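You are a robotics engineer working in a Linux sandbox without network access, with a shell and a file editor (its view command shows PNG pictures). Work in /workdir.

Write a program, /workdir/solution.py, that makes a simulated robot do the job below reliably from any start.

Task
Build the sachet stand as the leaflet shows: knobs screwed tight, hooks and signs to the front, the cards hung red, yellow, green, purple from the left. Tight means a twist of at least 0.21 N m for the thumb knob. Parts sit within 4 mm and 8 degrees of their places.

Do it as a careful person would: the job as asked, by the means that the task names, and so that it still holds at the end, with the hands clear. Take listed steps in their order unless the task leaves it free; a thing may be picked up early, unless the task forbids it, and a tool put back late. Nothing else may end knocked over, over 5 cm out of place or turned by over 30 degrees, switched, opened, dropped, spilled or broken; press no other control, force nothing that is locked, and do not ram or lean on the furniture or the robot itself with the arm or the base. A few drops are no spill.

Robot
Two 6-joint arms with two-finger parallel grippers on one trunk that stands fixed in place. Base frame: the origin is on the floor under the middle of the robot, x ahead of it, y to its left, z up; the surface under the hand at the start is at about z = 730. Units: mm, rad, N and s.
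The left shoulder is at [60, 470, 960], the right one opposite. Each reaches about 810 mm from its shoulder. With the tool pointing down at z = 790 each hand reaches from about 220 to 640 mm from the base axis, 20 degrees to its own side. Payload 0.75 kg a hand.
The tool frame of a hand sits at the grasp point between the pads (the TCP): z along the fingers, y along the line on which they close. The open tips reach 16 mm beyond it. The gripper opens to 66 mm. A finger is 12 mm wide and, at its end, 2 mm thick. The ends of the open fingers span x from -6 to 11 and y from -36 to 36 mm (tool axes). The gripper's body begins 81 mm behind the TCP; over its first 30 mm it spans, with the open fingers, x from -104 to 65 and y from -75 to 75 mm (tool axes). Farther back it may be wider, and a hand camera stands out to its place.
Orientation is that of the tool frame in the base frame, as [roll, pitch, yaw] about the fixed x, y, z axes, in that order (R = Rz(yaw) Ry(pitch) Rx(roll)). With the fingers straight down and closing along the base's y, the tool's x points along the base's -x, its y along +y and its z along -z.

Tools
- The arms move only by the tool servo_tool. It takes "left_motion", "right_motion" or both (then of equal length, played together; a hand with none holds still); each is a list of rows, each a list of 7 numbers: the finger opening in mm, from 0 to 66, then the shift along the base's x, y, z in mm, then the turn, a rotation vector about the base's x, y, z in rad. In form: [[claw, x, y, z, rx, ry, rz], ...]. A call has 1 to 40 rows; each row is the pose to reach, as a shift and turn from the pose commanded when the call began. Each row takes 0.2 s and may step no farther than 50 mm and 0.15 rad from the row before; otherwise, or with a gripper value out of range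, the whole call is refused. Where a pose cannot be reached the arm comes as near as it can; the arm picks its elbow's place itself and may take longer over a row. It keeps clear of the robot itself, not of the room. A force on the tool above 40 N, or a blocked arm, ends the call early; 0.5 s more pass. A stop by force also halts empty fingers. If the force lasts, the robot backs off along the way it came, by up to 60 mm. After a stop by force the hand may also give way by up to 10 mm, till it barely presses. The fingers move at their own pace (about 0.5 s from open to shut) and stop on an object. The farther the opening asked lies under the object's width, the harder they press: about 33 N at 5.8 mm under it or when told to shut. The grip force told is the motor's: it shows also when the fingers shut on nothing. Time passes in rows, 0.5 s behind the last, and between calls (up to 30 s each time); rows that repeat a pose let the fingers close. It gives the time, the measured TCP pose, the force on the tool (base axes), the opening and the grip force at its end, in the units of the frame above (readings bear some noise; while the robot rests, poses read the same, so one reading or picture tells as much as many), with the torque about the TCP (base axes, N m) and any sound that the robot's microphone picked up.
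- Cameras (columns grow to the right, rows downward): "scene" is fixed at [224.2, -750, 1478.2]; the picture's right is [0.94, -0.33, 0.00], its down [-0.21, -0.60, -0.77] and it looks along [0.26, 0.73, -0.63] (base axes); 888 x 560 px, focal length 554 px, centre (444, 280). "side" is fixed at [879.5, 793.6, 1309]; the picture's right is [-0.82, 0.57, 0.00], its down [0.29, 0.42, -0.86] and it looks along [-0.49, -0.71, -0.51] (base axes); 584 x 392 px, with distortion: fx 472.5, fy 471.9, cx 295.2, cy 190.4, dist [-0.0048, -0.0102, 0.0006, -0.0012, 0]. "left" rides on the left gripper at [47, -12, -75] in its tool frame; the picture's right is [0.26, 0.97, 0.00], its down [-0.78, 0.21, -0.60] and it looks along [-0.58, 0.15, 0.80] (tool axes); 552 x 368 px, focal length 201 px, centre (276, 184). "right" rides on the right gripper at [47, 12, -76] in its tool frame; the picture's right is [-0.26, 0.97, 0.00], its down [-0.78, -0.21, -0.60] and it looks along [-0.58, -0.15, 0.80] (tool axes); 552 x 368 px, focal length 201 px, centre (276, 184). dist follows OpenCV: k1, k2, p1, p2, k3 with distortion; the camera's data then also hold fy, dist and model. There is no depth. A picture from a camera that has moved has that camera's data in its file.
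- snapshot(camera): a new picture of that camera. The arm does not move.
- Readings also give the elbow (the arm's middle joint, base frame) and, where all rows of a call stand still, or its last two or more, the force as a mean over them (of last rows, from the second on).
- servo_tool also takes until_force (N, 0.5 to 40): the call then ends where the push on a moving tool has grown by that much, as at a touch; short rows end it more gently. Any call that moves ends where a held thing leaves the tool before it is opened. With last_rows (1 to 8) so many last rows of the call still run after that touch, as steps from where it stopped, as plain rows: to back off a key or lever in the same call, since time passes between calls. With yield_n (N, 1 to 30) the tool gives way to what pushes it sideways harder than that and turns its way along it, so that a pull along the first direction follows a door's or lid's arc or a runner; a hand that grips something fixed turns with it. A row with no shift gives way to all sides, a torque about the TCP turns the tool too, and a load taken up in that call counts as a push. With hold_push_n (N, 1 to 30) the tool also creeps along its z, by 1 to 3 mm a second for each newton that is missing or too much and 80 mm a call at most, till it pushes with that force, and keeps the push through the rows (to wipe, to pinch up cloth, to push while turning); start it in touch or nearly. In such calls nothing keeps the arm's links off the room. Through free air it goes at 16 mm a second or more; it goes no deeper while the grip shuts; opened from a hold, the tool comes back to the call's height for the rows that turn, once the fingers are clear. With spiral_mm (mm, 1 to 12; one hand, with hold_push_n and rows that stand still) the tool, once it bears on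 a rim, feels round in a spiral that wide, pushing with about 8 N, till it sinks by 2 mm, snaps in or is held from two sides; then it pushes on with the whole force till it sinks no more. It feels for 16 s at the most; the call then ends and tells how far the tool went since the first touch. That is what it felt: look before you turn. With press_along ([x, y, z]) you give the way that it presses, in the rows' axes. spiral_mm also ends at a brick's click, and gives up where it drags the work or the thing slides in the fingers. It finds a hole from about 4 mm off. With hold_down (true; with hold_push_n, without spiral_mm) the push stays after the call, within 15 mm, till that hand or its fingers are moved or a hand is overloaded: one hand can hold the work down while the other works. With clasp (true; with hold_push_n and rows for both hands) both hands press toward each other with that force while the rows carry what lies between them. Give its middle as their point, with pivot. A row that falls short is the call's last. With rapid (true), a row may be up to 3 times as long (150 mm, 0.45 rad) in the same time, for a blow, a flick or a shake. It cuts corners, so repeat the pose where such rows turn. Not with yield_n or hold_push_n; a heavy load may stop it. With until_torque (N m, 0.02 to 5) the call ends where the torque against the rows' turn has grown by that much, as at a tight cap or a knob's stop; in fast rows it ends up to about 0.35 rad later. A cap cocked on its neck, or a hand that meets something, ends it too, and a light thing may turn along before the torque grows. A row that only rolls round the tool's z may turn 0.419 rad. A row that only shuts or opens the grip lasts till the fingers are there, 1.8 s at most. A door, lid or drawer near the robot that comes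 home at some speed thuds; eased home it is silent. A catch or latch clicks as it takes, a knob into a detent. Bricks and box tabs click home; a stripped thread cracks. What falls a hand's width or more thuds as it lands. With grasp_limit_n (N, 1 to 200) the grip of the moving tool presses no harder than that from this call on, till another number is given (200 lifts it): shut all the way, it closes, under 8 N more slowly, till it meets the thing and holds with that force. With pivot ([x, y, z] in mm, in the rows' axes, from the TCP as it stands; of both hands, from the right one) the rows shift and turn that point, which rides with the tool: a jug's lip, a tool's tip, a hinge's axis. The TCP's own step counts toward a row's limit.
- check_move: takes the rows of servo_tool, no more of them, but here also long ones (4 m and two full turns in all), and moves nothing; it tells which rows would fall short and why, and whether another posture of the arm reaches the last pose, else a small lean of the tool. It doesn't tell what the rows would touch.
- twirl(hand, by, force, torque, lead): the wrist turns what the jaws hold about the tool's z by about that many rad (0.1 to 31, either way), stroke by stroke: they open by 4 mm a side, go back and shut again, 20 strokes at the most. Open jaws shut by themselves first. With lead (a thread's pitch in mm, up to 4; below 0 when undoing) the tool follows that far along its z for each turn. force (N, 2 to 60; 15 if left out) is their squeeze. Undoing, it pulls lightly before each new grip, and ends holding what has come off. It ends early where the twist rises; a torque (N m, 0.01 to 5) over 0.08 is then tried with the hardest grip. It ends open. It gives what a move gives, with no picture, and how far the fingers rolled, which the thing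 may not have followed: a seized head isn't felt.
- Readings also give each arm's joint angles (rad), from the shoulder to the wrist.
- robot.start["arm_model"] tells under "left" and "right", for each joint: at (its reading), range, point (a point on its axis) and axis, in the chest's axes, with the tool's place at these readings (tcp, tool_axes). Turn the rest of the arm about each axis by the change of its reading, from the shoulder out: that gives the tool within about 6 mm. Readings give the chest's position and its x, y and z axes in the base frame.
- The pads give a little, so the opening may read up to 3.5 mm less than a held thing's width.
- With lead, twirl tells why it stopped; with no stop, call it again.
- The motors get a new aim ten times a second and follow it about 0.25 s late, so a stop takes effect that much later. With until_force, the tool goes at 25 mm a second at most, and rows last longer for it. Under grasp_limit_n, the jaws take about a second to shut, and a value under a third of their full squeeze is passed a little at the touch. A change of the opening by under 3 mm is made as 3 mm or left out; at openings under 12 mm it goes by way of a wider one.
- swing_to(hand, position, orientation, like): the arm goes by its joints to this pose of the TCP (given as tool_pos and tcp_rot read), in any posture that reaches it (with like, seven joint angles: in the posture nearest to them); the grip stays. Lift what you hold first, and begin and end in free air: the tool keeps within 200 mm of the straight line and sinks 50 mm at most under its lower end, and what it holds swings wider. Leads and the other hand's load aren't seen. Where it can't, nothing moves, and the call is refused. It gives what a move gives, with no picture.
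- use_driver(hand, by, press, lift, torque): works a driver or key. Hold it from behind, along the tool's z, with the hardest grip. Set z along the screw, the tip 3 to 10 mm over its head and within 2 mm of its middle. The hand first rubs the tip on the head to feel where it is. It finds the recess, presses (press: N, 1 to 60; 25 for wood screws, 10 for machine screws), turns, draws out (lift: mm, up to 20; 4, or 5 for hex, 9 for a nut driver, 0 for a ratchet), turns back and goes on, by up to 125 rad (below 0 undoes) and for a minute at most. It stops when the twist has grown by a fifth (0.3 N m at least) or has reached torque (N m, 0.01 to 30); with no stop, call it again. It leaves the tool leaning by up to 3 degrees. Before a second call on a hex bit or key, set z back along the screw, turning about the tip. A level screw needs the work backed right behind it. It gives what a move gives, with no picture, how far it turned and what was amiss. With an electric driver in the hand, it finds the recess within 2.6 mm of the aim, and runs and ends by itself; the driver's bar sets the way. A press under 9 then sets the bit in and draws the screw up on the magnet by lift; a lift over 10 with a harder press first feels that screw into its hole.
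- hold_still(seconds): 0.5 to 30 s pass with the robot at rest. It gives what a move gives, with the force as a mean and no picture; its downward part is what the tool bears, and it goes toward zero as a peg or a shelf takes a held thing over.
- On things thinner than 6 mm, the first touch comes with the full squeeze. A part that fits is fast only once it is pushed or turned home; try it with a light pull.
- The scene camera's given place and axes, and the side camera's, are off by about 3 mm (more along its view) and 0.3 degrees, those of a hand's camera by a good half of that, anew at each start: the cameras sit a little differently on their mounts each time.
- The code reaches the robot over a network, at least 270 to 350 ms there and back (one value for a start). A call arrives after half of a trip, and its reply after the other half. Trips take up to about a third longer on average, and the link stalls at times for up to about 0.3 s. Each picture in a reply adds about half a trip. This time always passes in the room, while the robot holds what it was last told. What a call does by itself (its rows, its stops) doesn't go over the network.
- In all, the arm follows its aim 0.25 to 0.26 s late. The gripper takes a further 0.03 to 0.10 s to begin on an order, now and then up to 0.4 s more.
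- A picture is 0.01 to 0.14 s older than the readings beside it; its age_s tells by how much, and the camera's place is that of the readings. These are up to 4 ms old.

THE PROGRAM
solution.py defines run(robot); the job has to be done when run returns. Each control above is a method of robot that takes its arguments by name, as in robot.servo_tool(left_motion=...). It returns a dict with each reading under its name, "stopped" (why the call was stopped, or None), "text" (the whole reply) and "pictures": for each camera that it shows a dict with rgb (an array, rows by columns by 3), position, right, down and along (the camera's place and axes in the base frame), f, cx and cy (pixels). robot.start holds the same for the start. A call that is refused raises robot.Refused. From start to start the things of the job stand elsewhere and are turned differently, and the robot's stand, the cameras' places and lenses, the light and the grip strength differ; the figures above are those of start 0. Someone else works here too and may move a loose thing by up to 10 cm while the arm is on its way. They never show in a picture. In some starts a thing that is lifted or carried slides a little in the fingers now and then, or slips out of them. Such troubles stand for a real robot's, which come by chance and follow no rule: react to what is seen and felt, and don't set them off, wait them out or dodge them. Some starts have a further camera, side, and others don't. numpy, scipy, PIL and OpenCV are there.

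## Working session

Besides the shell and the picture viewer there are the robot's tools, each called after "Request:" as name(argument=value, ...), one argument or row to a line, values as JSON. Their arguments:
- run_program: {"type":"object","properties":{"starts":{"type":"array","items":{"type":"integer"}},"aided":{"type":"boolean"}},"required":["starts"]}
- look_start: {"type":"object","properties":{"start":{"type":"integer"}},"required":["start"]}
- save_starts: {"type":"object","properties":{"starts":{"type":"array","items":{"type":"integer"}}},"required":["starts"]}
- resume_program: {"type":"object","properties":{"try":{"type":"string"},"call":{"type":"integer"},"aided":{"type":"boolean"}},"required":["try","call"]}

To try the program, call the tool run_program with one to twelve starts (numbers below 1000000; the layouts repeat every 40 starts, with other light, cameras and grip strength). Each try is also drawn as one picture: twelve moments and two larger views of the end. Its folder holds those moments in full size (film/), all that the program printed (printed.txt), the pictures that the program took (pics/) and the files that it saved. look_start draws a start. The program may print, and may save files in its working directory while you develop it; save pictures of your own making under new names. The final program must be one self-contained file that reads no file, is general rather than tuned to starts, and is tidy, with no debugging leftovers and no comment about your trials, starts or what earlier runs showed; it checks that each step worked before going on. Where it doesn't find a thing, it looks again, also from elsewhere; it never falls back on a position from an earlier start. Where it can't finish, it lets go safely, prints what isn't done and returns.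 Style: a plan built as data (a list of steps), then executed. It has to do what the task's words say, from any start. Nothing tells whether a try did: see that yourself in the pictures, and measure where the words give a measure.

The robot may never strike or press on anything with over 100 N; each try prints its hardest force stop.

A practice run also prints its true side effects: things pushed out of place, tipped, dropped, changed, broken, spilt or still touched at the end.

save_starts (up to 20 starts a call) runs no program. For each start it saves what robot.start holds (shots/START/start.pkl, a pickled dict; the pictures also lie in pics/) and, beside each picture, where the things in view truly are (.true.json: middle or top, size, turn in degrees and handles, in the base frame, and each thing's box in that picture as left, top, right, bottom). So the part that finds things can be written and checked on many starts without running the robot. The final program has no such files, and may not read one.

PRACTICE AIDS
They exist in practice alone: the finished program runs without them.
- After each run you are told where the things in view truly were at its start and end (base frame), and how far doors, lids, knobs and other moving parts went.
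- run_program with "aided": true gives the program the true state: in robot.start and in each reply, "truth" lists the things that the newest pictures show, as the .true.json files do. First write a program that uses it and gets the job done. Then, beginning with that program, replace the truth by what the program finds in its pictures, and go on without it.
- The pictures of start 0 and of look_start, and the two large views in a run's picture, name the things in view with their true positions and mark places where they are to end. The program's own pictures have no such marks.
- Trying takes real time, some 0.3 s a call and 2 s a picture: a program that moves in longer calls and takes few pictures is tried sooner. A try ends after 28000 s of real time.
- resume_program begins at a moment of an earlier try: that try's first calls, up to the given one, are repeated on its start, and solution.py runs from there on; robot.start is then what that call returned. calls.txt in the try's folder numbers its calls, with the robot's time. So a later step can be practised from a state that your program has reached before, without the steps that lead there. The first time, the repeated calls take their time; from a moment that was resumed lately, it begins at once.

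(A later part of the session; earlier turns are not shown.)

```bash
cd /workdir; cat src/a_maths.py src/b_kinematics.py src/c_shape.py src/d_parts.py
```

```text
"""Builds the sachet stand with both arms, guided by the hand cameras."""
from collections import namedtuple
from contextlib import suppress
from dataclasses import dataclass, field, replace
from itertools import product, takewhile
from operator import itemgetter

import cv2
import numpy as np
from scipy.sparse.csgraph import dijkstra
from scipy.spatial.transform import Rotation

rad, deg, norm = np.radians, np.degrees, np.linalg.norm
X, Y, Z = np.eye(3)
HANDS = ("left", "right")
OTHER = {"left": "right", "right": "left"}
TABLE = 730.0


# ---------------------------------------------------------------- rigid motions

def pose(p=(0, 0, 0), R=None):
    T = np.eye(4)
    T[:3, 3] = p
    if R is not None:
        T[:3, :3] = R
    return T


def skew(w):
    return np.array([[0, -w[2], w[1]], [w[2], 0, -w[0]], [-w[1], w[0], 0.0]])


def turn(w):
    angle = norm(w)
    if angle < 1e-12:
        return np.eye(3)
    K = skew(np.asarray(w) / angle)
    return np.eye(3) + np.sin(angle) * K + (1 - np.cos(angle)) * K @ K


def Rx(a):
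    c, s = np.cos(a), np.sin(a)
    return np.array([[1, 0, 0], [0, c, -s], [0, s, c]])


def Ry(a):
    c, s = np.cos(a), np.sin(a)
    return np.array([[c, 0, s], [0, 1, 0], [-s, 0, c]])


def Rz(a):
    c, s = np.cos(a), np.sin(a)
    return np.array([[c, -s, 0], [s, c, 0], [0, 0, 1]])


def rotvec(R):
    return Rotation.from_matrix(R).as_rotvec()


def inv(T):
    return pose(-T[:3, :3].T @ T[:3, 3], T[:3, :3].T)


def apply(T, points):
    return np.asarray(points, float) @ T[:3, :3].T + T[:3, 3]


def adjoint(T):
    A = np.zeros((6, 6))
    A[:3, :3] = A[3:, 3:] = T[:3, :3]
    A[:3, 3:] = skew(T[:3, 3]) @ T[:3, :3]
    return A


def unit(v):
    return np.asarray(v, float) / (norm(v, axis=-1, keepdims=True) + 1e-12)


def wrap(a):
    return (a + np.pi) % (2 * np.pi) - np.pi


def yaw_of(T):
    return np.arctan2(T[1, 0], T[0, 0])


def flat(x, y, z, yaw):
    return pose((x, y, z), Rz(yaw))


def shifted(T, d):
    return pose(T[:3, 3] + d, T[:3, :3])


def difference(A, B):
    """The shift and the turn, in base axes, that take pose A to pose B."""
    return B[:3, 3] - A[:3, 3], rotvec(B[:3, :3] @ A[:3, :3].T)


def angle_between(a, b):
    return deg(np.arccos(np.clip(unit(a) @ unit(b), -1, 1)))


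# ---------------------------------------------------------------- the arms' build

SIDE = {"left": -1, "right": 1}
LOWEST = np.array([-3.054, -1.815, 0.25, -3.054, 0.15, -3.054])
HIGHEST = np.array([3.054, 1.222, 3.107, 3.054, 2.199, 3.054])
UPPER_ARM, FOREARM, HAND = np.array([59.55, 0, 300]), 300.0, 199.7
DOWN = np.diag([-1.0, 1, -1])


def shoulder(hand):
    return np.array([60, -470.0 * SIDE[hand], 960])


def links(hand, q):
    """The poses of the upper arm, the forearm and the tool, then a point on each joint's axis and that axis."""
    s, base = SIDE[hand], shoulder(hand)
    waist = Rz(s * q[0])
    upper = waist @ Ry(q[1])
    elbow = base + upper @ UPPER_ARM
    fore = upper @ Ry(q[2])
    wrist = elbow + FOREARM * fore[:, 2]
    rolled = fore @ Rz(s * q[3])
    bent = rolled @ Ry(q[4])
    tool = pose(wrist + HAND * bent[:, 2], bent @ Rz(s * q[5]))
    axes = np.array([s * Z, waist[:, 1], waist[:, 1], s * fore[:, 2], rolled[:, 1], s * bent[:, 2]])
    return pose(base, upper), pose(elbow, fore), tool, np.array([base, base, elbow, wrist, wrist, wrist]), axes


def forward(hand, q):
    return links(hand, q)[2]


def jacobian(hand, q, point):
    """How each joint shifts a point (base frame) that rides on the tool, and how it turns the tool."""
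    pivots, axes = links(hand, q)[3:]
    return np.vstack([np.cross(axes, point - pivots).T, axes.T])


def inverse(hand, T):
    """The joint angles for a tool pose, elbow up; the arm is left straight where the pose lies too far."""
    s, w = SIDE[hand], T[:3, 3] - HAND * T[:3, 2] - shoulder(hand)
    upper, kink = norm(UPPER_ARM), np.arctan2(UPPER_ARM[0], UPPER_ARM[2])
    cosine = (w @ w - upper ** 2 - FOREARM ** 2) / (2 * upper * FOREARM)
    fold = np.arccos(max(cosine, -1)) if cosine < 1 else 1 - cosine
    q1, q3 = np.arctan2(w[1], w[0]), fold + kink
    q2 = np.arctan2(np.hypot(w[0], w[1]), w[2]) - np.arctan2(FOREARM * np.sin(fold), upper + FOREARM * np.cos(fold)) - kink
    M = (Rz(q1) @ Ry(q2 + q3)).T @ T[:3, :3]
    return np.array([s * q1, q2, q3, s * np.arctan2(M[1, 2], M[0, 2]), np.arccos(np.clip(M[2, 2], -1, 1)),
                     s * np.arctan2(M[2, 1], -M[2, 0])])


def within_reach(hand, T, reach=592.0):
    """The pose itself, or one that is as much nearer the shoulder as the arm's length asks."""
    w = T[:3, 3] - HAND * T[:3, 2] - shoulder(hand)
    return shifted(T, min(np.sqrt(max(reach ** 2 - w[2] ** 2, 0)) - norm(w[:2]), 0) * unit(w * [1, 1, 0]))


def joint_room(q):
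    """How far the nearest joint is from its limit."""
    return min((q - LOWEST).min(), (HIGHEST - q).min())


def gravity_load(hand, q):
    """The arm's own weight on each joint, as a share of the most that it can be."""
    _, _, tool, pivots, axes = links(hand, q)
    middles = np.array([(pivots[1] + pivots[2]) / 2, (pivots[2] + pivots[3]) / 2, (pivots[3] + tool[:3, 3]) / 2])
    borne = np.array([[0, 0, 0], [1, 1, 1], [0, 1, 1], [0, 0, 1], [0, 0, 1], [0, 0, 0]])
    levers = borne @ middles - borne.sum(1)[:, None] * pivots
    return (levers[:, 0] * axes[:, 1] - levers[:, 1] * axes[:, 0]) / [1, 1300, 550, 100, 100, 1]


def leaning(point, toward=0.0, tilt=0.0, roll=0.0):
    """A tool pose whose fingers lean from straight down toward an azimuth, rolled about their own axis."""
    return pose(point, Rz(toward) @ Ry(-tilt) @ DOWN @ Rz(roll))


# ---------------------------------------------------------------- shapes

MATERIALS = ("any", "blue", "wood", "dark", "white", "red", "yellow", "green", "purple", "steel")


def boxes_from(extents):
    """Boxes from their ranges along x, y and z. A box is five rows: its middle, its three axes and its half sizes."""
    extents = np.asarray(extents, float)
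    axes = np.tile(np.eye(3), (len(extents), 1, 1))
    return np.concatenate([extents.mean(2)[:, None], axes, np.abs(np.diff(extents)).transpose(0, 2, 1) / 2], 1)


def placed(T, boxes):
    return np.concatenate([apply(T, boxes[:, :1]), boxes[:, 1:4] @ T[:3, :3].T, boxes[:, 4:]], 1)


def corners(boxes):
    signs = np.array([[x, y, z] for x in (-1, 1) for y in (-1, 1) for z in (-1, 1)])
    return boxes[:, :1] + (signs * boxes[:, 4:]) @ boxes[:, 1:4]


def separation(ours, theirs, enough=40.0):
    """For each of our boxes, about how far it is from the nearest of theirs; below zero where they overlap."""
    spans = [(np.abs(b[:, 1:4]) * b[:, 4, :, None]).sum(1) for b in (ours, theirs)]
    apart = (np.abs(ours[:, None, 0] - theirs[None, :, 0]) - spans[0][:, None] - spans[1][None]).max(2)
    i, j = np.nonzero(apart < enough)
    a, b = ours[i], theirs[j]
    crossed = np.cross(a[:, 1:4, None], b[:, None, 1:4]).reshape(-1, 9, 3)
    lengths = norm(crossed, axis=2, keepdims=True)
    axes = np.concatenate([a[:, 1:4], b[:, 1:4], crossed / np.maximum(lengths, 1e-6)], 1).transpose(0, 2, 1)
    gaps = np.abs((a[:, :1] - b[:, :1]) @ axes) - a[:, 4:] @ np.abs(a[:, 1:4] @ axes) - b[:, 4:] @ np.abs(b[:, 1:4] @ axes)
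    gaps[:, 0, 6:][lengths[..., 0] < 1e-3] = -np.inf
    out = np.full(len(ours), enough)
    np.minimum.at(out, i, gaps[:, 0].max(1))
    return out


class Shape:
    """A rigid thing: convex solids, which hide what lies behind them, and edges to look for."""

    def __init__(self):
        self.solids, self.boxes, self.parts = [], np.zeros((0, 5, 3)), []
        self.cache, self.spots = None, np.zeros((0, 7))

    def paint(self, points, normal, material):
        """Spots that show a material to whoever faces them; with no normal, to all sides."""
        rest = np.tile(np.r_[normal, MATERIALS.index(material)], (len(points), 1))
        self.spots = np.vstack([self.spots, np.c_[points, rest]])
        return self

    def edge(self, a, b, face1, face2, material, radius=0.0, weight=1.0):
        """The faces are given as vectors from the edge across them; a radius makes it a rod's outline."""
        a, b = np.asarray(a, float), np.asarray(b, float)
        length = norm(b - a)
        trim = min(0.7, length / 8) if length > 4 else 0.0
        count = max(1, round(length - 2 * trim))
        along = trim + (np.arange(count) + 0.5) / count * (length - 2 * trim)
        points = a + np.outer(along / length, b - a)
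        rest = np.r_[(b - a) / length, face1, face2, MATERIALS.index(material), radius, weight, len(self.parts)]
        self.parts.append(np.hstack([points, np.tile(rest, (count, 1))]))
        return self

    def prism(self, outline, low, high, material, T=np.eye(4), weight=1.0, skip=""):
        """A convex, anticlockwise outline drawn out along z; skip names edges to leave out: b(ottom), t(op), s(ide)."""
        outline = np.asarray(outline, float)
        count, middle, R = len(outline), outline.mean(0), T[:3, :3]
        rise = R[:, 2] * (high - low)
        bottom = apply(T, np.c_[outline, np.full(count, low)])
        normals, offsets = [R[:, 2], -R[:, 2]], [R[:, 2] @ (bottom[0] + rise), -R[:, 2] @ bottom[0]]
        for i in range(count):
            a, b = bottom[i], bottom[(i + 1) % count]
            out = unit(np.cross(b - a, R[:, 2]))
            normals.append(out)
            offsets.append(out @ a)
            across = 2 * out * (out @ (apply(T, np.r_[middle, low]) - a))
            if material and "b" not in skip:
                self.edge(a, b, rise, across, material, weight=weight)
            if material and "t" not in skip:
                self.edge(a + rise, b + rise, -rise, across, material, weight=weight)
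            if material and "s" not in skip:
                self.edge(a, a + rise, b - a, bottom[i - 1] - a, material, weight=weight)
        self.solids.append((np.array(normals), np.array(offsets)))
        extent = np.c_[np.c_[outline.min(0), outline.max(0)].T, [low, high]].T
        self.boxes = np.concatenate([self.boxes, placed(T, boxes_from([extent]))])
        return self

    def box(self, middle, size, material, **options):
        (x, y, z), (w, d, h) = middle, np.asarray(size) / 2
        return self.prism(rectangle(x, y, 2 * w, 2 * d), z - h, z + h, material, **options)

    def loop(self, outline, z, material, T=np.eye(4), inside=True, weight=1.0):
        """The rim of a hole or of a printed patch; the material lies inside it or around it."""
        points = apply(T, np.c_[outline, np.full(len(outline), z)])
        for a, b in zip(points, np.roll(points, -1, 0)):
            across = unit(np.cross(T[:3, 2], b - a))
            across = across * (across @ (points.mean(0) - a)) * (2 if inside else -2)
            self.edge(a, b, across, across, material, weight=weight)
        return self

    def rod(self, a, b, radius, material="any", weight=1.0, solid=True):
        for side in (radius, -radius):
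            self.edge(a, b, np.zeros(3), np.zeros(3), material, side, weight)
        if solid:
            axis = unit(np.subtract(b, a))
            side = unit(np.cross(axis, X if abs(axis[0]) < 0.9 else Y))
            T = pose(a, np.c_[side, np.cross(axis, side), axis])
            self.prism(ring(0, 0, radius, 6), 0, norm(np.subtract(b, a)), None, T)
        return self

    def turned_to(self, eye):
        """The spots that face an eye in the shape's frame."""
        normals = self.spots[:, 3:6]
        return self.spots[(unit(eye - self.spots[:, :3]) * normals).sum(1) >= 0.3 * norm(normals, axis=1)]

    @property
    def samples(self):
        if self.cache is None:
            self.cache = np.vstack(self.parts)
        return self.cache


def rectangle(x, y, width, depth):
    return np.array([[-1, -1], [1, -1], [1, 1], [-1, 1]]) * [width / 2, depth / 2] + [x, y]


def ring(x, y, radius, count=16, phase=0.0):
    a = phase + np.arange(count) * 2 * np.pi / count
    return np.c_[x + radius * np.cos(a), y + radius * np.sin(a)]


def hidden(eye, points, solids, skin=0.25):
    """Which points the solids hide from the eye; all in one frame."""
    out = np.zeros(len(points), bool)
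    rays = points - eye
    for normals, offsets in solids:
        gap = offsets - skin - normals @ eye
        rate = rays @ normals.T
        t = gap / np.where(np.abs(rate) < 1e-9, 1e-9, rate)
        enter = np.where(rate < 0, t, 0).max(1)
        leave = np.where(rate >= 0, t, 1).min(1)
        out |= enter < leave
    return out


# ---------------------------------------------------------------- the things of the job; each one's front faces its own -y

UPRIGHT = pose(R=Rx(np.pi / 2))
SOCKETS = [(-135, 30), (135, 30)]
PLATE_TOP, SOCKET_TOP, HOLDER_TOP, HOLDER_Y = 6.0, 50.0, 18.5, -47.0
POST_LENGTH, STUD_TOP, BAR_THICKNESS = 200.0, 226.0, 14.0
HOOK_HOLES, HOOK_Y, SLOT_Y = (-93, -31, 31, 93), -7.0, 10.0
WIRE = np.array([[0, -7, 10], [0, -54, 10.3], [0, -68.5, 15.5]])
CARD_HOLE = np.array([[-8, 122], [8, 122], [8, 132.3], [0, 140.6], [-8, 132.3]])
COLOURS = ("red", "yellow", "green", "purple")


def lattice(xs, ys, zs):
    return np.array([(x, y, z) for x in xs for y in ys for z in zs], float)


def foot_shape():
    shape = Shape().box((0, 0, PLATE_TOP / 2), (304, 124, PLATE_TOP), "blue")
    shape.paint(lattice((-135, -70, 70, 135), (-45, -5), [PLATE_TOP]), Z, "blue").paint(lattice((-60, 0, 60), [45], [PLATE_TOP]), Z, "blue")
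    shape.paint(lattice((-30, 0, 30), [HOLDER_Y], [HOLDER_TOP]), Z, "dark")
    for x, y in SOCKETS:
        shape.prism(rectangle(x, y, 31, 31), PLATE_TOP, SOCKET_TOP, "blue", skip="b", weight=0.5)
        shape.loop(rectangle(x, y, 21, 21), SOCKET_TOP, "any", inside=False, weight=0.5)
    shape.prism(rectangle(0, HOLDER_Y, 89, 18), PLATE_TOP, HOLDER_TOP, "dark")
    return shape.loop(rectangle(0, HOLDER_Y, 71, 5), HOLDER_TOP, "dark", weight=0.4)


def bar_shape():
    shape = Shape().box((0, 0, BAR_THICKNESS / 2), (298, 34, BAR_THICKNESS), "any")
    shape.paint(lattice((-114, -62, 0, 62, 114), [-5], [BAR_THICKNESS]), Z, "white").paint(lattice((-112, 112), [9], [BAR_THICKNESS]), Z, "white")
    shape.paint(lattice((-90, -30, 30, 90), [-17], [7]), -Y, "red")
    for x, _ in SOCKETS:
        shape.loop(ring(x, 0, 4.6), BAR_THICKNESS, "white", inside=False)
    for x in HOOK_HOLES:
        shape.loop(rectangle(x, HOOK_Y, 8.3, 8.3), BAR_THICKNESS, "white", inside=False)
    shape.loop(rectangle(0, SLOT_Y, 150.8, 4.6), BAR_THICKNESS, "white", inside=False)
    return shape.loop(rectangle(0, 7, 220, 6), 17, "red", UPRIGHT)


def post_shape():
    shape = Shape().box((0, 0, POST_LENGTH / 2), (20, 20, POST_LENGTH), "any")
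    for side in (X, Y, -X, -Y):
        shape.paint(lattice([0], [0], (20, 60, 100, 140, 180)) + 10 * side, side, "steel")
    return shape.rod((0, 0, POST_LENGTH), (0, 0, STUD_TOP), 4).loop(ring(0, 0, 3.8, 10), STUD_TOP, "any")


def hook_shape():
    shape = Shape().box((0, 0, 9), (14, 14, 18), "dark").box((0, 0, -6), (7, 7, 12), "any", weight=0.5)
    shape.rod(WIRE[0], WIRE[1], 2).rod(WIRE[1], WIRE[2], 2).paint(np.linspace((0, -16, 10), WIRE[1], 5), 0 * Z, "steel")
    shape.paint(lattice((-3, 3), (-3, 3), [18]), Z, "dark")
    for side in (X, Y, -X):
        shape.paint(lattice([0], [0], (5, 13)) + 7 * side, side, "dark")
    return shape.edge(WIRE[2] - 1.5 * X, WIRE[2] + 1.5 * X, 9 * Y, 9 * Y, "any")


def knob_shape():
    shape = Shape().prism(ring(0, 0, 15, 8, np.pi / 8), 4.5, 16, "dark").prism(ring(0, 0, 8, 8), 0, 4.5, None)
    shape.paint(np.c_[ring(0, 0, 3, 4), [16] * 4], Z, "red").paint(np.c_[ring(0, 0, 11, 6), [16] * 6], Z, "dark")
    return shape.loop(ring(0, 0, 7), 16, "red")


def card_shape(colour):
    shape = Shape().box((0, 0, 75), (42, 1.5, 150), colour)
    for side in (Y, -Y):
        shape.paint(lattice((-14, 14), [0], (45, 75, 105, 120, 140)) + 0.75 * side, side, colour)
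    return shape.loop(CARD_HOLE, 0, colour, UPRIGHT, inside=False)


def sign_shape(width, height):
    return Shape().box((0, 0, height / 2), (width, 4, height), "any")


def tray_shape(middle, racks):
    shape = Shape().box((*middle, 4), (260, 300, 8), "wood")
    shape.paint(lattice((-115, -40, 40, 115), (-135, -60, 60, 135), [8]) + (*middle, 0), Z, "wood")
    for x, y, width, depth, top in racks:
        shape.prism(rectangle(x, y, width, depth), 8, top, "wood", skip="b", weight=0.35)
    return shape


TRAYS = ("left tray", "right tray")
FULL_RACKS = {"left tray": boxes_from([((-50, 50), (-15, 15), (0, 236))]), "right tray": boxes_from([((-120, 120), (120, 130), (0, 160))])}
SHAPES = {
    "edge": Shape().edge(-450 * Y, 450 * Y, 50 * X, 50 * X, "any"),
    "foot": foot_shape(), "bar": bar_shape(), "plate": sign_shape(70, 52), "header": sign_shape(150, 62),
    "left tray": tray_shape((15, -110), [(0, 0, 108.5, 38, 43), (44, -155, 174, 26, 22)]),
    "right tray": tray_shape((0, 20), [(0, 125, 253, 27, 38), (0, 0, 169, 22, 22), (0, -90, 88.5, 22, 22)]),
    **{f"post {i}": post_shape() for i in (1, 2)}, **{f"knob {i}": knob_shape() for i in (1, 2)},
    **{f"hook {i}": hook_shape() for i in (1, 2, 3, 4)}, **{f"{c} card": card_shape(c) for c in COLOURS}}


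# ---------------------------------------------------------------- the room that an arm takes

FINGER = [((-3, 9), (0, 3), (2, 16)), ((-9, 12), (0, 8), (-16, 2)), ((-16, 17), (1, 15), (-36, -16)),
          ((-23, 31), (3, 24), (-62, -36)), ((-22, 22), (3, 25), (-80, -62))]
FINGER_OUTLINES = [
    [(-3, 0, 16), (10, 0, 16), (-3, 3, 16), (10, 3, 16), (-24, 4, -56), (-24, 22, -56), (19, 4, -40), (20, 20, -40),
     (21, 24, -62), (21, 4, -62)],
    [(x, y, z) for x, z in [(18, -40), (27, -46), (31, -52), (31.5, -57), (28, -61), (20, -62)] for y in (4, 23)],
    [(x, y, z) for x in (-22, 21.5) for y in (4, 25) for z in (-58, -78)]]
FINGER_EDGES = [((9.7, 2.2, 12.8), (17.7, 16.6, -24.9), (-8, -2, -2)), ((8, -0.4, 15), (-1, -0.6, 14.4), (0, 2, -10)),
                ((-2, -0.1, 9.4), (-18.9, 4.3, -39.6), (8, 3, 0))]
GRIPPER_BODY = boxes_from([((-22, 22), (-75, 75), (-102, -80)), ((20, 66), (-25, 25), (-102, -73)),
                           ((-105, -20), (-24, 24), (-138, -98)), ((-45, 38), (-32, 32), (-225, -102))])
UPPER_ARM_BOXES = boxes_from([((-30, 30), (-40, 40), (0, 300)), ((-30, 90), (-40, 40), (270, 335))])
FOREARM_BOXES = boxes_from([((-30, 30), (-35, 35), (0, 300))])
TRUNK_FRONT = 178.0
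BEAM = Shape().prism(rectangle(TRUNK_FRONT - 219, 0, 438, 1220), 780, 834, None)
TRUNK = np.concatenate([BEAM.boxes, boxes_from([((-240, -170), (-35, 35), (834, 1700))])])


def gripper_boxes(gap):
    fingers = [(x, [s * (gap / 2 + v) for v in y], z) for s in (-1, 1) for x, y, z in FINGER]
    return np.concatenate([boxes_from(fingers), GRIPPER_BODY])


def fingers_shape(gap):
    shape = Shape()
    for mirror in ([1, -1, 1], [1, 1, 1]):
        for a, b, face in np.array(FINGER_EDGES):
            shape.edge((a + gap / 2 * Y) * mirror, (b + gap / 2 * Y) * mirror, face * mirror, face * mirror, "dark")
    return shape
```

```bash
cd /workdir; cat src/e_picture.py src/f_estimate.py
```

```text
# ---------------------------------------------------------------- pictures

DIRECTIONS = 12


def ramp(x, low, high):
    return np.clip((x - low) / (high - low), 0, 1)


def grey_level(rgb):
    """The colour that the neutral, well lit parts of a picture have."""
    pixels = cv2.blur(rgb, (5, 5))[::3, ::3].reshape(-1, 3).astype(float) + 1
    bright = pixels.mean(1)
    pixels = pixels[(bright > np.percentile(bright, 55)) & (bright < np.percentile(bright, 96))]
    cast = np.zeros(2)
    for limit in (0.22, 0.12, 0.08):
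        tint = np.log(pixels[:, [0, 2]] / pixels[:, [1]])
        near = norm(tint - cast, axis=1) < limit
        if near.sum() > 50:
            cast = np.median(tint[near], 0)
    return np.exp([cast[0], 0, cast[1]]) * np.percentile(pixels[:, 1], 70)


class Picture:
    """One picture, with its colours told apart and its edges at hand."""

    def __init__(self, name, data, grey):
        self.name, self.f = name, data["f"]
        self.centre = np.array([data["cx"], data["cy"]]) - 0.5
        rgb = np.ascontiguousarray(data["rgb"][..., :3])
        if "dist" in data:
            given = np.array([[data["f"], 0, self.centre[0]], [0, data.get("fy", self.f), self.centre[1]], [0, 0, 1]])
            plain = np.array([[self.f, 0, self.centre[0]], [0, self.f, self.centre[1]], [0, 0, 1]])
            rgb = cv2.undistort(rgb, given, np.array(data["dist"], float), None, plain)
        self.rgb = rgb
        self.size = np.array(rgb.shape[1::-1])
        self.colour = (rgb / grey).astype(np.float32)
        self.tone = cv2.GaussianBlur((self.colour + 0.12) ** 0.6, (0, 0), 0.6)
        self.blocked = np.zeros(rgb.shape[:2], np.uint8)
        self.maps, self.distances, self.edges = {}, {}, None
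        grain = np.abs(self.tone[2:, 2:] - self.tone[:-2, 2:])[::3, ::3]
        self.noise = max(float(np.percentile(norm(grain, axis=2), 45)), 0.006)

    def project(self, points):
        """Points in the camera's frame to pixels."""
        return points[..., :2] / np.maximum(points[..., 2:], 1.0) * self.f + self.centre

    def rays(self, pixels):
        pixels = np.asarray(pixels, float)
        return np.concatenate([(pixels - self.centre) / self.f, np.ones_like(pixels[..., :1])], -1)

    def material(self, name):
        """How much each pixel looks like that material, from 0 to 1."""
        if name not in self.maps:
            if "tints" not in self.maps:
                soft = np.log(cv2.GaussianBlur(self.colour, (0, 0), 0.9) + 0.05)
                light = cv2.GaussianBlur(self.colour.max(2), (0, 0), 0.7)
                self.maps["tints"] = soft[..., 0] - soft[..., 1], soft[..., 2] - soft[..., 1], light
            r, b, light = self.maps["tints"]
            self.maps[name] = {
                "any": lambda: np.ones_like(r),
                "blue": lambda: ramp(b - r, 0.15, 0.3) * ramp(-r, 0.02, 0.09) * ramp(b, 0.04, 0.11),
                "wood": lambda: ramp(r - b, 0.2, 0.36) * ramp(r, 0.02, 0.08) * ramp(-r, -0.5, -0.38)
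                * ramp(-b, 0.05, 0.15) * ramp(b, -0.95, -0.7),
                "dark": lambda: ramp(-light, -0.68, -0.48) * ramp(-np.abs(r - b), -0.55, -0.3),
                "white": lambda: ramp(light, 0.6, 0.95) * ramp(-np.abs(r - b), -0.3, -0.15),
                "red": lambda: ramp(r, 0.27, 0.42) * ramp(r + b, 0.05, 0.2) * ramp(-b, -0.18, -0.06),
                "yellow": lambda: ramp(-b, 0.35, 0.5) * ramp(-b - 2.4 * r, -0.05, 0.1) * ramp(r, -0.1, 0),
                "green": lambda: ramp(-r, 0.04, 0.13) * ramp(-b, 0.08, 0.2),
                "purple": lambda: ramp(r, 0.04, 0.12) * ramp(b, 0.03, 0.12),
                "steel": lambda: ramp(light, 0.3, 0.5) * ramp(-np.abs(r - b), -0.36, -0.2),
            }[name]().astype(np.float32)
        return self.maps[name]

    def edge_distance(self, material, direction):
        """The distance to the nearest edge that has the material on the side of that direction."""
        if self.edges is None:
            soft = cv2.GaussianBlur(self.tone, (0, 0), 0.7)
            gx, gy = (cv2.Sobel(soft, cv2.CV_32F, *order, scale=1000 / 4) for order in ((1, 0), (0, 1)))
            level = 1000 * (0.022 + 1.1 * self.noise)
            rows, cols = np.nonzero(cv2.Canny(gx.astype(np.int16), gy.astype(np.int16), 0.6 * level, level, L2gradient=True))
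            gx, gy = gx[rows, cols], gy[rows, cols]
            self.edges = rows, cols, 0.5 * np.arctan2(2 * (gx * gy).sum(1), (gx * gx - gy * gy).sum(1))
        key = material, direction % (DIRECTIONS // 2) if material == "any" else direction
        if key not in self.distances:
            rows, cols, angles = self.edges
            a = direction * 2 * np.pi / DIRECTIONS
            keep = (np.abs(np.cos(angles - a)) > 0.9) & (self.blocked[rows, cols] == 0)
            pixels, step = np.c_[cols, rows][keep], np.array([np.cos(a), np.sin(a)])
            if material != "any" and len(pixels):
                near = self.material(material)
                pixels = pixels[np.maximum(sample(near, pixels + 1.5 * step), sample(near, pixels + 3 * step)) > 0.4]
            free = np.ones(self.blocked.shape, np.uint8)
            free[pixels[:, 1], pixels[:, 0]] = 0
            self.distances[key] = (np.minimum(cv2.distanceTransform(free, cv2.DIST_L2, 3), 63) * 4).astype(np.uint8)
        return self.distances[key]


def sample(image, pixels):
    """The image at these (column, row) places, interpolated."""
    pixels = np.asarray(pixels, np.float32)
    count = pixels[..., 0].size
    padded = np.zeros((-(-count // 1000) * 1000 or 1000, 2), np.float32)
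    padded[:count] = pixels.reshape(-1, 2)
    values = cv2.remap(image, padded.reshape(-1, 1000, 2), None, cv2.INTER_LINEAR, borderMode=cv2.BORDER_REPLICATE)
    return values.reshape(len(padded), -1)[:count].reshape(pixels.shape[:-1] + image.shape[2:])


# ---------------------------------------------------------------- the estimate of where everything is

def spread(shift, tilt, lift=None, spin=None):
    """Standard deviations of a pose (mm and degrees): along and about x and y, then along and about z."""
    lift, spin = shift if lift is None else lift, tilt if spin is None else spin
    return np.array([shift, shift, lift, rad(tilt), rad(tilt), rad(spin)])


@dataclass
class Frame:
    parent: str
    columns: slice
    base: np.ndarray
    shape: Shape = None
    shown: bool = True


@dataclass
class Sighting:
    """The edge samples of one thing that a picture can show."""
    name: str
    points: np.ndarray
    tangents: np.ndarray
    sides: np.ndarray
    outline: np.ndarray
    materials: np.ndarray
    weights: np.ndarray
    edges: np.ndarray

    def only(self, index):
        return Sighting(self.name, *(column[index] for column in list(vars(self).values())[1:]))


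def facing(picture, name, shape, T):
    """A shape's edge samples, three pixels apart, that stand out when it has this pose in the camera's frame."""
    S = shape.samples
    points, tangents = apply(T, S[:, :3]), S[:, 3:6] @ T[:3, :3].T
    bulge = unit(np.cross(tangents, points)) * S[:, 13:14]
    points = points + bulge
    pixels = picture.project(points)
    along = picture.project(points + tangents) - pixels
    normals = unit(along[:, ::-1] * [1, -1])
    widths = [((picture.project(points + 0.02 * (S[:, k:k + 3] @ T[:3, :3].T - 2 * bulge)) - pixels) * normals).sum(1) * 50
              for k in (6, 9)]
    narrow, wide = np.sort(np.abs(widths), 0)
    outline = (widths[0] * widths[1] > 0) | (narrow < 0.3)
    keep = np.diff(np.floor(np.cumsum(np.minimum(norm(along, axis=1) / 3, 1))), prepend=0) > 0
    return Sighting(name, apply(inv(T), points), S[:, 3:6], np.sign(widths[0] + widths[1]), outline, S[:, 12].astype(int),
                    S[:, 14], S[:, 15].astype(int)).only(keep & np.where(outline, wide > 1.0, narrow > 3.0))


def edge_numbers(sightings):
    return np.unique(np.concatenate([1000 * i + s.edges for i, s in enumerate(sightings)]), return_inverse=True)[1]


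def edge_bias(picture, depth):
    """The variance in pixels of the error that all samples of one edge share."""
    return 0.3 ** 2 + (0.22 * picture.f / depth) ** 2


@dataclass
class Fit:
    """What a picture says: the correction, what remains unsure, and the share of each thing's edges that was found."""
    step: np.ndarray = None
    shrink: np.ndarray = None
    surprise: float = 0.0
    support: dict = field(default_factory=dict)
    counts: dict = field(default_factory=dict)

    @property
    def share(self):
        return sum(self.support[n] * c for n, c in self.counts.items()) / max(1, sum(self.counts.values()))

    @property
    def merit(self):
        return self.share - 0.002 * self.surprise ** 2


class Estimate:
    """A tree of frames with one joint covariance, corrected by fitting the things' edges to pictures."""

    def __init__(self):
        self.frames, self.arms = {}, {}
        self.P = np.zeros((0, 0))
        self.random = np.random.default_rng(0)

    def grow(self, sigma):
        n = len(self.P)
        self.P = np.pad(self.P, (0, len(sigma)))
        self.P[n:, n:] = np.diag(np.square(sigma))
        return slice(n, n + len(sigma))

    def put(self, name, parent, base, sigma, shape=None):
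        """Sets a frame down afresh, forgetting what was known about it."""
        if name not in self.frames:
            self.frames[name] = Frame(parent, self.grow(sigma), base.copy(), shape)
            return
        frame = self.frames[name]
        frame.parent, frame.base, frame.shape, frame.shown = parent, base.copy(), shape or frame.shape, True
        self.P[frame.columns] = self.P[:, frame.columns] = 0
        self.loosen(name, sigma)

    def loosen(self, name, sigma, about=np.eye(4)):
        """Adds doubt about a frame, given in the axes of another pose in that frame."""
        c, A = self.frames[name].columns, adjoint(about)
        self.P[c, c] += A @ np.diag(np.square(sigma)) @ A.T

    def pose(self, name, step=None):
        if name is None:
            return np.eye(4)
        if name in self.arms:
            return self.arms[name].true_pose(step)
        frame = self.frames[name]
        T = self.pose(frame.parent, step) @ frame.base
        return T if step is None else T @ pose(step[frame.columns][:3], turn(step[frame.columns][3:]))

    def relative(self, name, to):
        return inv(self.pose(to)) @ self.pose(name)

    def twists(self, name):
        """How each unknown moves a frame, as twists in the base frame."""
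        S = np.zeros((6, len(self.P)))
        while name is not None:
            if name in self.arms:
                S[:, self.arms[name].columns] = self.arms[name].twists()
                break
            S[:, self.frames[name].columns] = adjoint(self.pose(name))
            name = self.frames[name].parent
        return S

    def doubt(self, name, to, at=(0, 0, 0)):
        """The covariance of a frame's point and turn against another frame, in base axes."""
        A = adjoint(pose(-apply(self.pose(name), at))) @ (self.twists(name) - self.twists(to))
        return A @ self.P @ A.T

    def attach(self, name, parent):
        """From now on the frame rides on another parent."""
        frame = self.frames[name]
        A = np.eye(len(self.P))
        A[frame.columns] = adjoint(inv(self.pose(name))) @ (self.twists(name) - self.twists(parent))
        frame.base, frame.parent = self.relative(name, parent), parent
        self.P = A @ self.P @ A.T

    def ride(self, name, camera):
        """A thing that was just found in a picture shares that camera's doubt, but for its height and its tilt."""
        c, A = self.frames[name].columns, np.eye(len(self.P))
        T, eye, S = self.pose(name), self.pose(camera)[:3, 3], self.twists(camera)
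        move, ray = S[:3] + np.cross(S[3:].T, T[:3, 3]).T, T[:3, 3] - eye
        level = np.vstack([move - np.outer(ray / ray[2], move[2]), np.outer(Z, S[5])])
        A[c] += adjoint(pose(R=T[:3, :3].T)) @ level
        self.P = A @ self.P @ A.T

    def save(self):
        return self.P.copy(), {n: replace(f) for n, f in self.frames.items()}, [arm.errors.copy() for arm in self.arms.values()]

    def restore(self, saved):
        self.P, self.frames = saved[0].copy(), {n: replace(f) for n, f in saved[1].items()}
        for arm, errors in zip(self.arms.values(), saved[2]):
            arm.errors = errors.copy()

    def accept(self, fit):
        for frame in self.frames.values():
            frame.base = frame.base @ pose(fit.step[frame.columns][:3], turn(fit.step[frame.columns][3:]))
        for arm in self.arms.values():
            arm.errors += fit.step[arm.columns]
        self.P = self.P - fit.shrink
        self.P = (self.P + self.P.T) / 2

    def observe(self, A, misfit, sigma):
        """Takes in a direct measurement: A times the unknowns equals the misfit."""
        gain = self.P @ A.T @ np.linalg.inv(A @ self.P @ A.T + np.diag(np.square(sigma)))
        self.accept(Fit(gain @ misfit, gain @ A @ self.P))

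    def visible(self, picture, name, points, step=None, skin=0.25):
        """Which of a thing's points lie in the picture, hidden neither by an arm nor by a thing; and their pixels."""
        eye = self.pose(picture.name, step)
        points = apply(inv(eye) @ self.pose(name, step), points)
        pixels = picture.project(points)
        index = np.flatnonzero((points[:, 2] > 12) & np.all((pixels > 4) & (pixels < picture.size - 5), 1))
        cells = np.round(pixels[index]).astype(int)
        index = index[picture.blocked[cells[:, 1], cells[:, 0]] == 0]
        index = index[~hidden(eye[:3, 3], apply(eye, points[index]), BEAM.solids)]
        for other, frame in self.frames.items():
            if frame.shape and frame.shown and frame.shape.solids and len(index):
                back = inv(self.pose(other, step)) @ eye
                index = index[~hidden(back[:3, 3], apply(back, points[index]), frame.shape.solids, skin)]
        return index, pixels[index]

    def sighting(self, picture, name, step=None):
        s = facing(picture, name, self.frames[name].shape, inv(self.pose(picture.name, step)) @ self.pose(name, step))
        return s.only(self.visible(picture, name, s.points, step)[0])

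    def likeness(self, picture, name, step=None):
        """For each of a thing's spots that the picture shows, how much it has the colour that it should."""
        spots = self.frames[name].shape.turned_to((inv(self.pose(name, step)) @ self.pose(picture.name, step))[:3, 3])
        index, pixels = self.visible(picture, name, spots[:, :3], step, 2.1)
        return np.array([sample(picture.material(MATERIALS[int(m)]), pixel[None])[0] for m, pixel in zip(spots[index, 6], pixels)])

    def project(self, picture, sightings, step, moves):
        """Pixels, inward normals, depths and the pixels' derivatives for all samples."""
        eye, out = inv(self.pose(picture.name, step)), []
        for s in sightings:
            T = eye @ self.pose(s.name, step)
            p = apply(T, s.points)
            pixels = picture.project(p)
            normals = unit((picture.project(p + s.tangents @ T[:3, :3].T) - pixels)[:, ::-1] * [1, -1]) * s.sides[:, None]
            move = moves[s.name]
            dp = move[:3] + np.cross(move[3:].T, p[:, None, :]).transpose(0, 2, 1)
            depth = np.maximum(p[:, 2], 5)[:, None, None]
            out.append((pixels, normals, depth.ravel(), picture.f / depth * (dp[:, :2] - p[:, :2, None] / depth * dp[:, 2:])))
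        return [np.concatenate(column) for column in zip(*out)]

    def fit(self, picture, names, effort=1.0):
        """Searches the picture, as widely as the doubt asks, for the things' edges. Changes nothing."""
        sightings = [s for s in (self.sighting(picture, n) for n in names) if len(s.points)]
        if sum(len(s.points) for s in sightings) < 8:
            return Fit(np.zeros(len(self.P)), 0 * self.P, 0.0, dict.fromkeys(names, 0.0), dict.fromkeys(names, 0))
        own, back = self.twists(picture.name), adjoint(inv(self.pose(picture.name)))
        A = {n: back @ (self.twists(n) - own) for n in names}
        stack = np.vstack([a * np.repeat([1, 100], 3)[:, None] for a in A.values()])
        values, vectors = np.linalg.eigh(stack @ self.P @ stack.T)
        gain = self.P @ stack.T @ (vectors[:, values > 1e-4] / np.sqrt(values[values > 1e-4]))
        moves = {n: a @ gain for n, a in A.items()}
        guesses = self.search(picture, sightings, gain, moves, effort)
        fits = [self.refine(picture, names, gain, moves, z) for z in guesses]
        return max(fits, key=lambda fit: fit.merit)

    def forecast(self, picture, names):
        """The covariance that a picture would leave if it showed the things' edges where they are expected."""
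        sightings, back = [self.sighting(picture, n) for n in names], adjoint(inv(self.pose(picture.name)))
        moves = {n: back @ (self.twists(n) - self.twists(picture.name)) for n in names}
        _, normals, depth, J = self.project(picture, sightings, None, moves)
        J, edge = np.einsum("ni,nik->nk", normals, J), edge_numbers(sightings)
        trust = np.concatenate([s.weights * np.where(s.outline, 1, 0.3) for s in sightings])
        w = trust / (1 + edge_bias(picture, depth) * np.bincount(edge, minlength=1)[edge])
        return np.linalg.solve(np.eye(len(self.P)) + self.P @ (J.T * w) @ J, self.P)

    def search(self, picture, sightings, gain, moves, effort):
        """A coarse search by distance to like edges; gives the best few distinct guesses."""
        size = gain.shape[1]
        pixels, normals, _, J = self.project(picture, sightings, None, moves)
        materials = np.concatenate([s.materials for s in sightings])
        weights = np.concatenate([s.weights * np.where(s.outline, 1, 0.4) for s in sightings])
        some = self.random.permutation(len(pixels))[:260]
        pixels, normals, J, materials, weights = (a[some] for a in (pixels, normals, J, materials, weights))
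        across = np.einsum("ni,nik->nk", normals, J)
        values, axes = np.linalg.eigh(across.T @ across / len(some))
        reach = np.sqrt(np.maximum(values, 0))
        if size == 0 or reach.max() < 0.8:
            return [np.zeros(size)]
        axes, reach = axes[:, reach > 0.25], reach[reach > 0.25]
        bins = np.round(np.arctan2(normals[:, 1], normals[:, 0]) * DIRECTIONS / (2 * np.pi)).astype(int) % DIRECTIONS
        keys, layer = np.unique(np.c_[materials, bins], axis=0, return_inverse=True)
        layers = np.stack([picture.edge_distance(MATERIALS[m], b) for m, b in keys])
        layers = np.pad(np.where(picture.blocked > 0, 254, np.minimum(layers, 250)), ((0, 0), (1, 1), (1, 1)), constant_values=254)
        (width, height), layer = picture.size + 2, layer.ravel()
        slopes = (J @ axes).astype(np.float32)

        def score(zs, scale):
            z = zs.astype(np.float32)
            u = np.clip(pixels[:, 0] + 1.5 + z @ slopes[:, 0].T, 0, width - 1).astype(np.int32)
            v = np.clip(pixels[:, 1] + 1.5 + z @ slopes[:, 1].T, 0, height - 1).astype(np.int32)
            table = np.exp(-0.5 * (np.arange(256) / 4 / scale) ** 2).astype(np.float32)
            table[254] = 0.25
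            return table[layers.ravel()[(layer * height + v) * width + u]] @ weights / weights.sum() - 0.004 * (zs ** 2).sum(1)

        def leaders(zs, scores, apart, most):
            chosen, order = [], np.argsort(-scores)[:400]
            while len(order) and len(chosen) < most:
                chosen.append(order[0])
                order = order[norm((zs[order] - zs[order[0]]) * reach, axis=1) > apart]
            return zs[chosen], scores[chosen]

        scale = float(np.clip(norm(reach) / 3.5, 1.5, 9))
        count = int(effort * np.clip(150 * np.prod(np.maximum(1.6 * reach / scale, 1)), 300, 5000))
        zs = np.vstack([np.zeros(len(reach)), 1.35 * self.random.standard_normal((count, len(reach)))])
        zs, scores = leaders(zs, score(zs, scale), scale, 24)
        while True:
            for shrink in (0.9, 0.5):
                jumps = self.random.standard_normal((len(zs), 36, len(reach))) * np.minimum(shrink * scale / reach, 0.7)
                jumps[:, 0] = 0
                tries = zs[:, None] + jumps
                scores = score(tries.reshape(-1, len(reach)), scale).reshape(len(zs), -1)
                zs, scores = tries[np.arange(len(zs)), scores.argmax(1)], scores.max(1)
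            if scale <= 1.5:
                break
            zs, scores = leaders(zs, scores, 0.7 * scale, max(8, len(zs) * 2 // 3))
            scale = max(1.5, scale * 0.62)
        zs, scores = leaders(zs, scores, 2.0, 3)
        return [axes @ z for z, s in zip(zs, scores) if s > scores[0] - 0.08]

    @staticmethod
    def match(picture, pixels, normals, materials, scale):
        """For each sample, the offset along its normal to the likeliest edge, and how clear that edge is."""
        span = int(2 * min(2.5 * scale, 8)) + 3
        offsets = np.arange(-span - 2, span + 3) / 2
        line = pixels[:, None] + offsets[:, None] * normals[:, None]
        sideways = (normals[:, ::-1] * [1, -1])[:, None]
        tones = sum(sample(picture.tone, line + k * sideways) for k in (-2.2, -0.75, 0.75, 2.2)) / 4
        strength = norm(tones[:, 3:-1] - tones[:, 1:-3], axis=2) + norm(tones[:, 4:] - tones[:, :-4], axis=2) / 2
        offsets, line = offsets[2:-2], line[:, 2:-2]
        likeness = np.ones_like(strength)
        for m in set(materials) - {0}:
            rows = materials == m
            near = picture.material(MATERIALS[m])
            likeness[rows] = np.maximum(*(sample(near, line[rows] + k * normals[rows, None]) for k in (1.5, 3.0)))
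        before, peak, after = strength[:, :-2], strength[:, 1:-1], strength[:, 2:]
        clear = ramp(peak, 0.008 + 0.55 * picture.noise, 0.03 + 1.6 * picture.noise) * (0.3 + 0.7 * likeness[:, 1:-1])
        clear *= (peak >= before) & (peak > after)
        merit = clear * np.sqrt(peak) * np.exp(-0.5 * (offsets[1:-1] / (1.3 * scale)) ** 2)
        best = np.arange(len(pixels)), merit.argmax(1)
        curve = np.minimum(before[best] - 2 * peak[best] + after[best], -1e-9)
        return offsets[1:-1][best[1]] + np.clip(0.25 * (before[best] - after[best]) / curve, -0.25, 0.25), clear[best]

    def refine(self, picture, names, gain, moves, z):
        """Gauss-Newton on the edges found near the guess."""
        size = len(z)
        sightings = [self.sighting(picture, n, gain @ z) for n in names]
        counts = {s.name: len(s.points) for s in sightings}
        if sum(counts.values()) < 8:
            return Fit(0 * gain @ z, 0 * self.P, 0.0, dict.fromkeys(names, 0.0), counts)
        materials, trust = (np.concatenate([getattr(s, k) for s in sightings]) for k in ("materials", "weights"))
        owner = np.repeat(np.arange(len(names)), list(counts.values()))
        edge = edge_numbers(sightings)
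        for scale in (2.5, 1.8, 1.3, 1.0, 0.9):
            pixels, normals, depth, J = self.project(picture, sightings, gain @ z, moves)
            offsets, clear = self.match(picture, pixels, normals, materials, scale)
            J = np.einsum("ni,nik->nk", normals, J)
            bias = edge_bias(picture, depth)
            width = np.sqrt((0.8 * scale) ** 2 + bias)
            change = np.zeros(size)
            for _ in range(3):
                rest = offsets - J @ change
                good = clear / (1 + (rest / width) ** 2) ** 2
                w = trust * good / (0.5 ** 2 + 0.5 * bias * np.bincount(edge, good)[edge])
                H = np.eye(size) + (J * w[:, None]).T @ J
                change = np.linalg.solve(H, J.T @ (w * offsets) - z)
            z = z + change
        found = (np.abs(offsets - J @ change) < 1.2 * width) * np.minimum(1.5 * clear, 1)
        support = {n: float(found[owner == i] @ trust[owner == i] / max(trust[owner == i].sum(), 1e-9)) for i, n in enumerate(names)}
        return Fit(gain @ z, gain @ (np.eye(size) - np.linalg.inv(H)) @ gain.T, float(norm(z)), support, counts)
```

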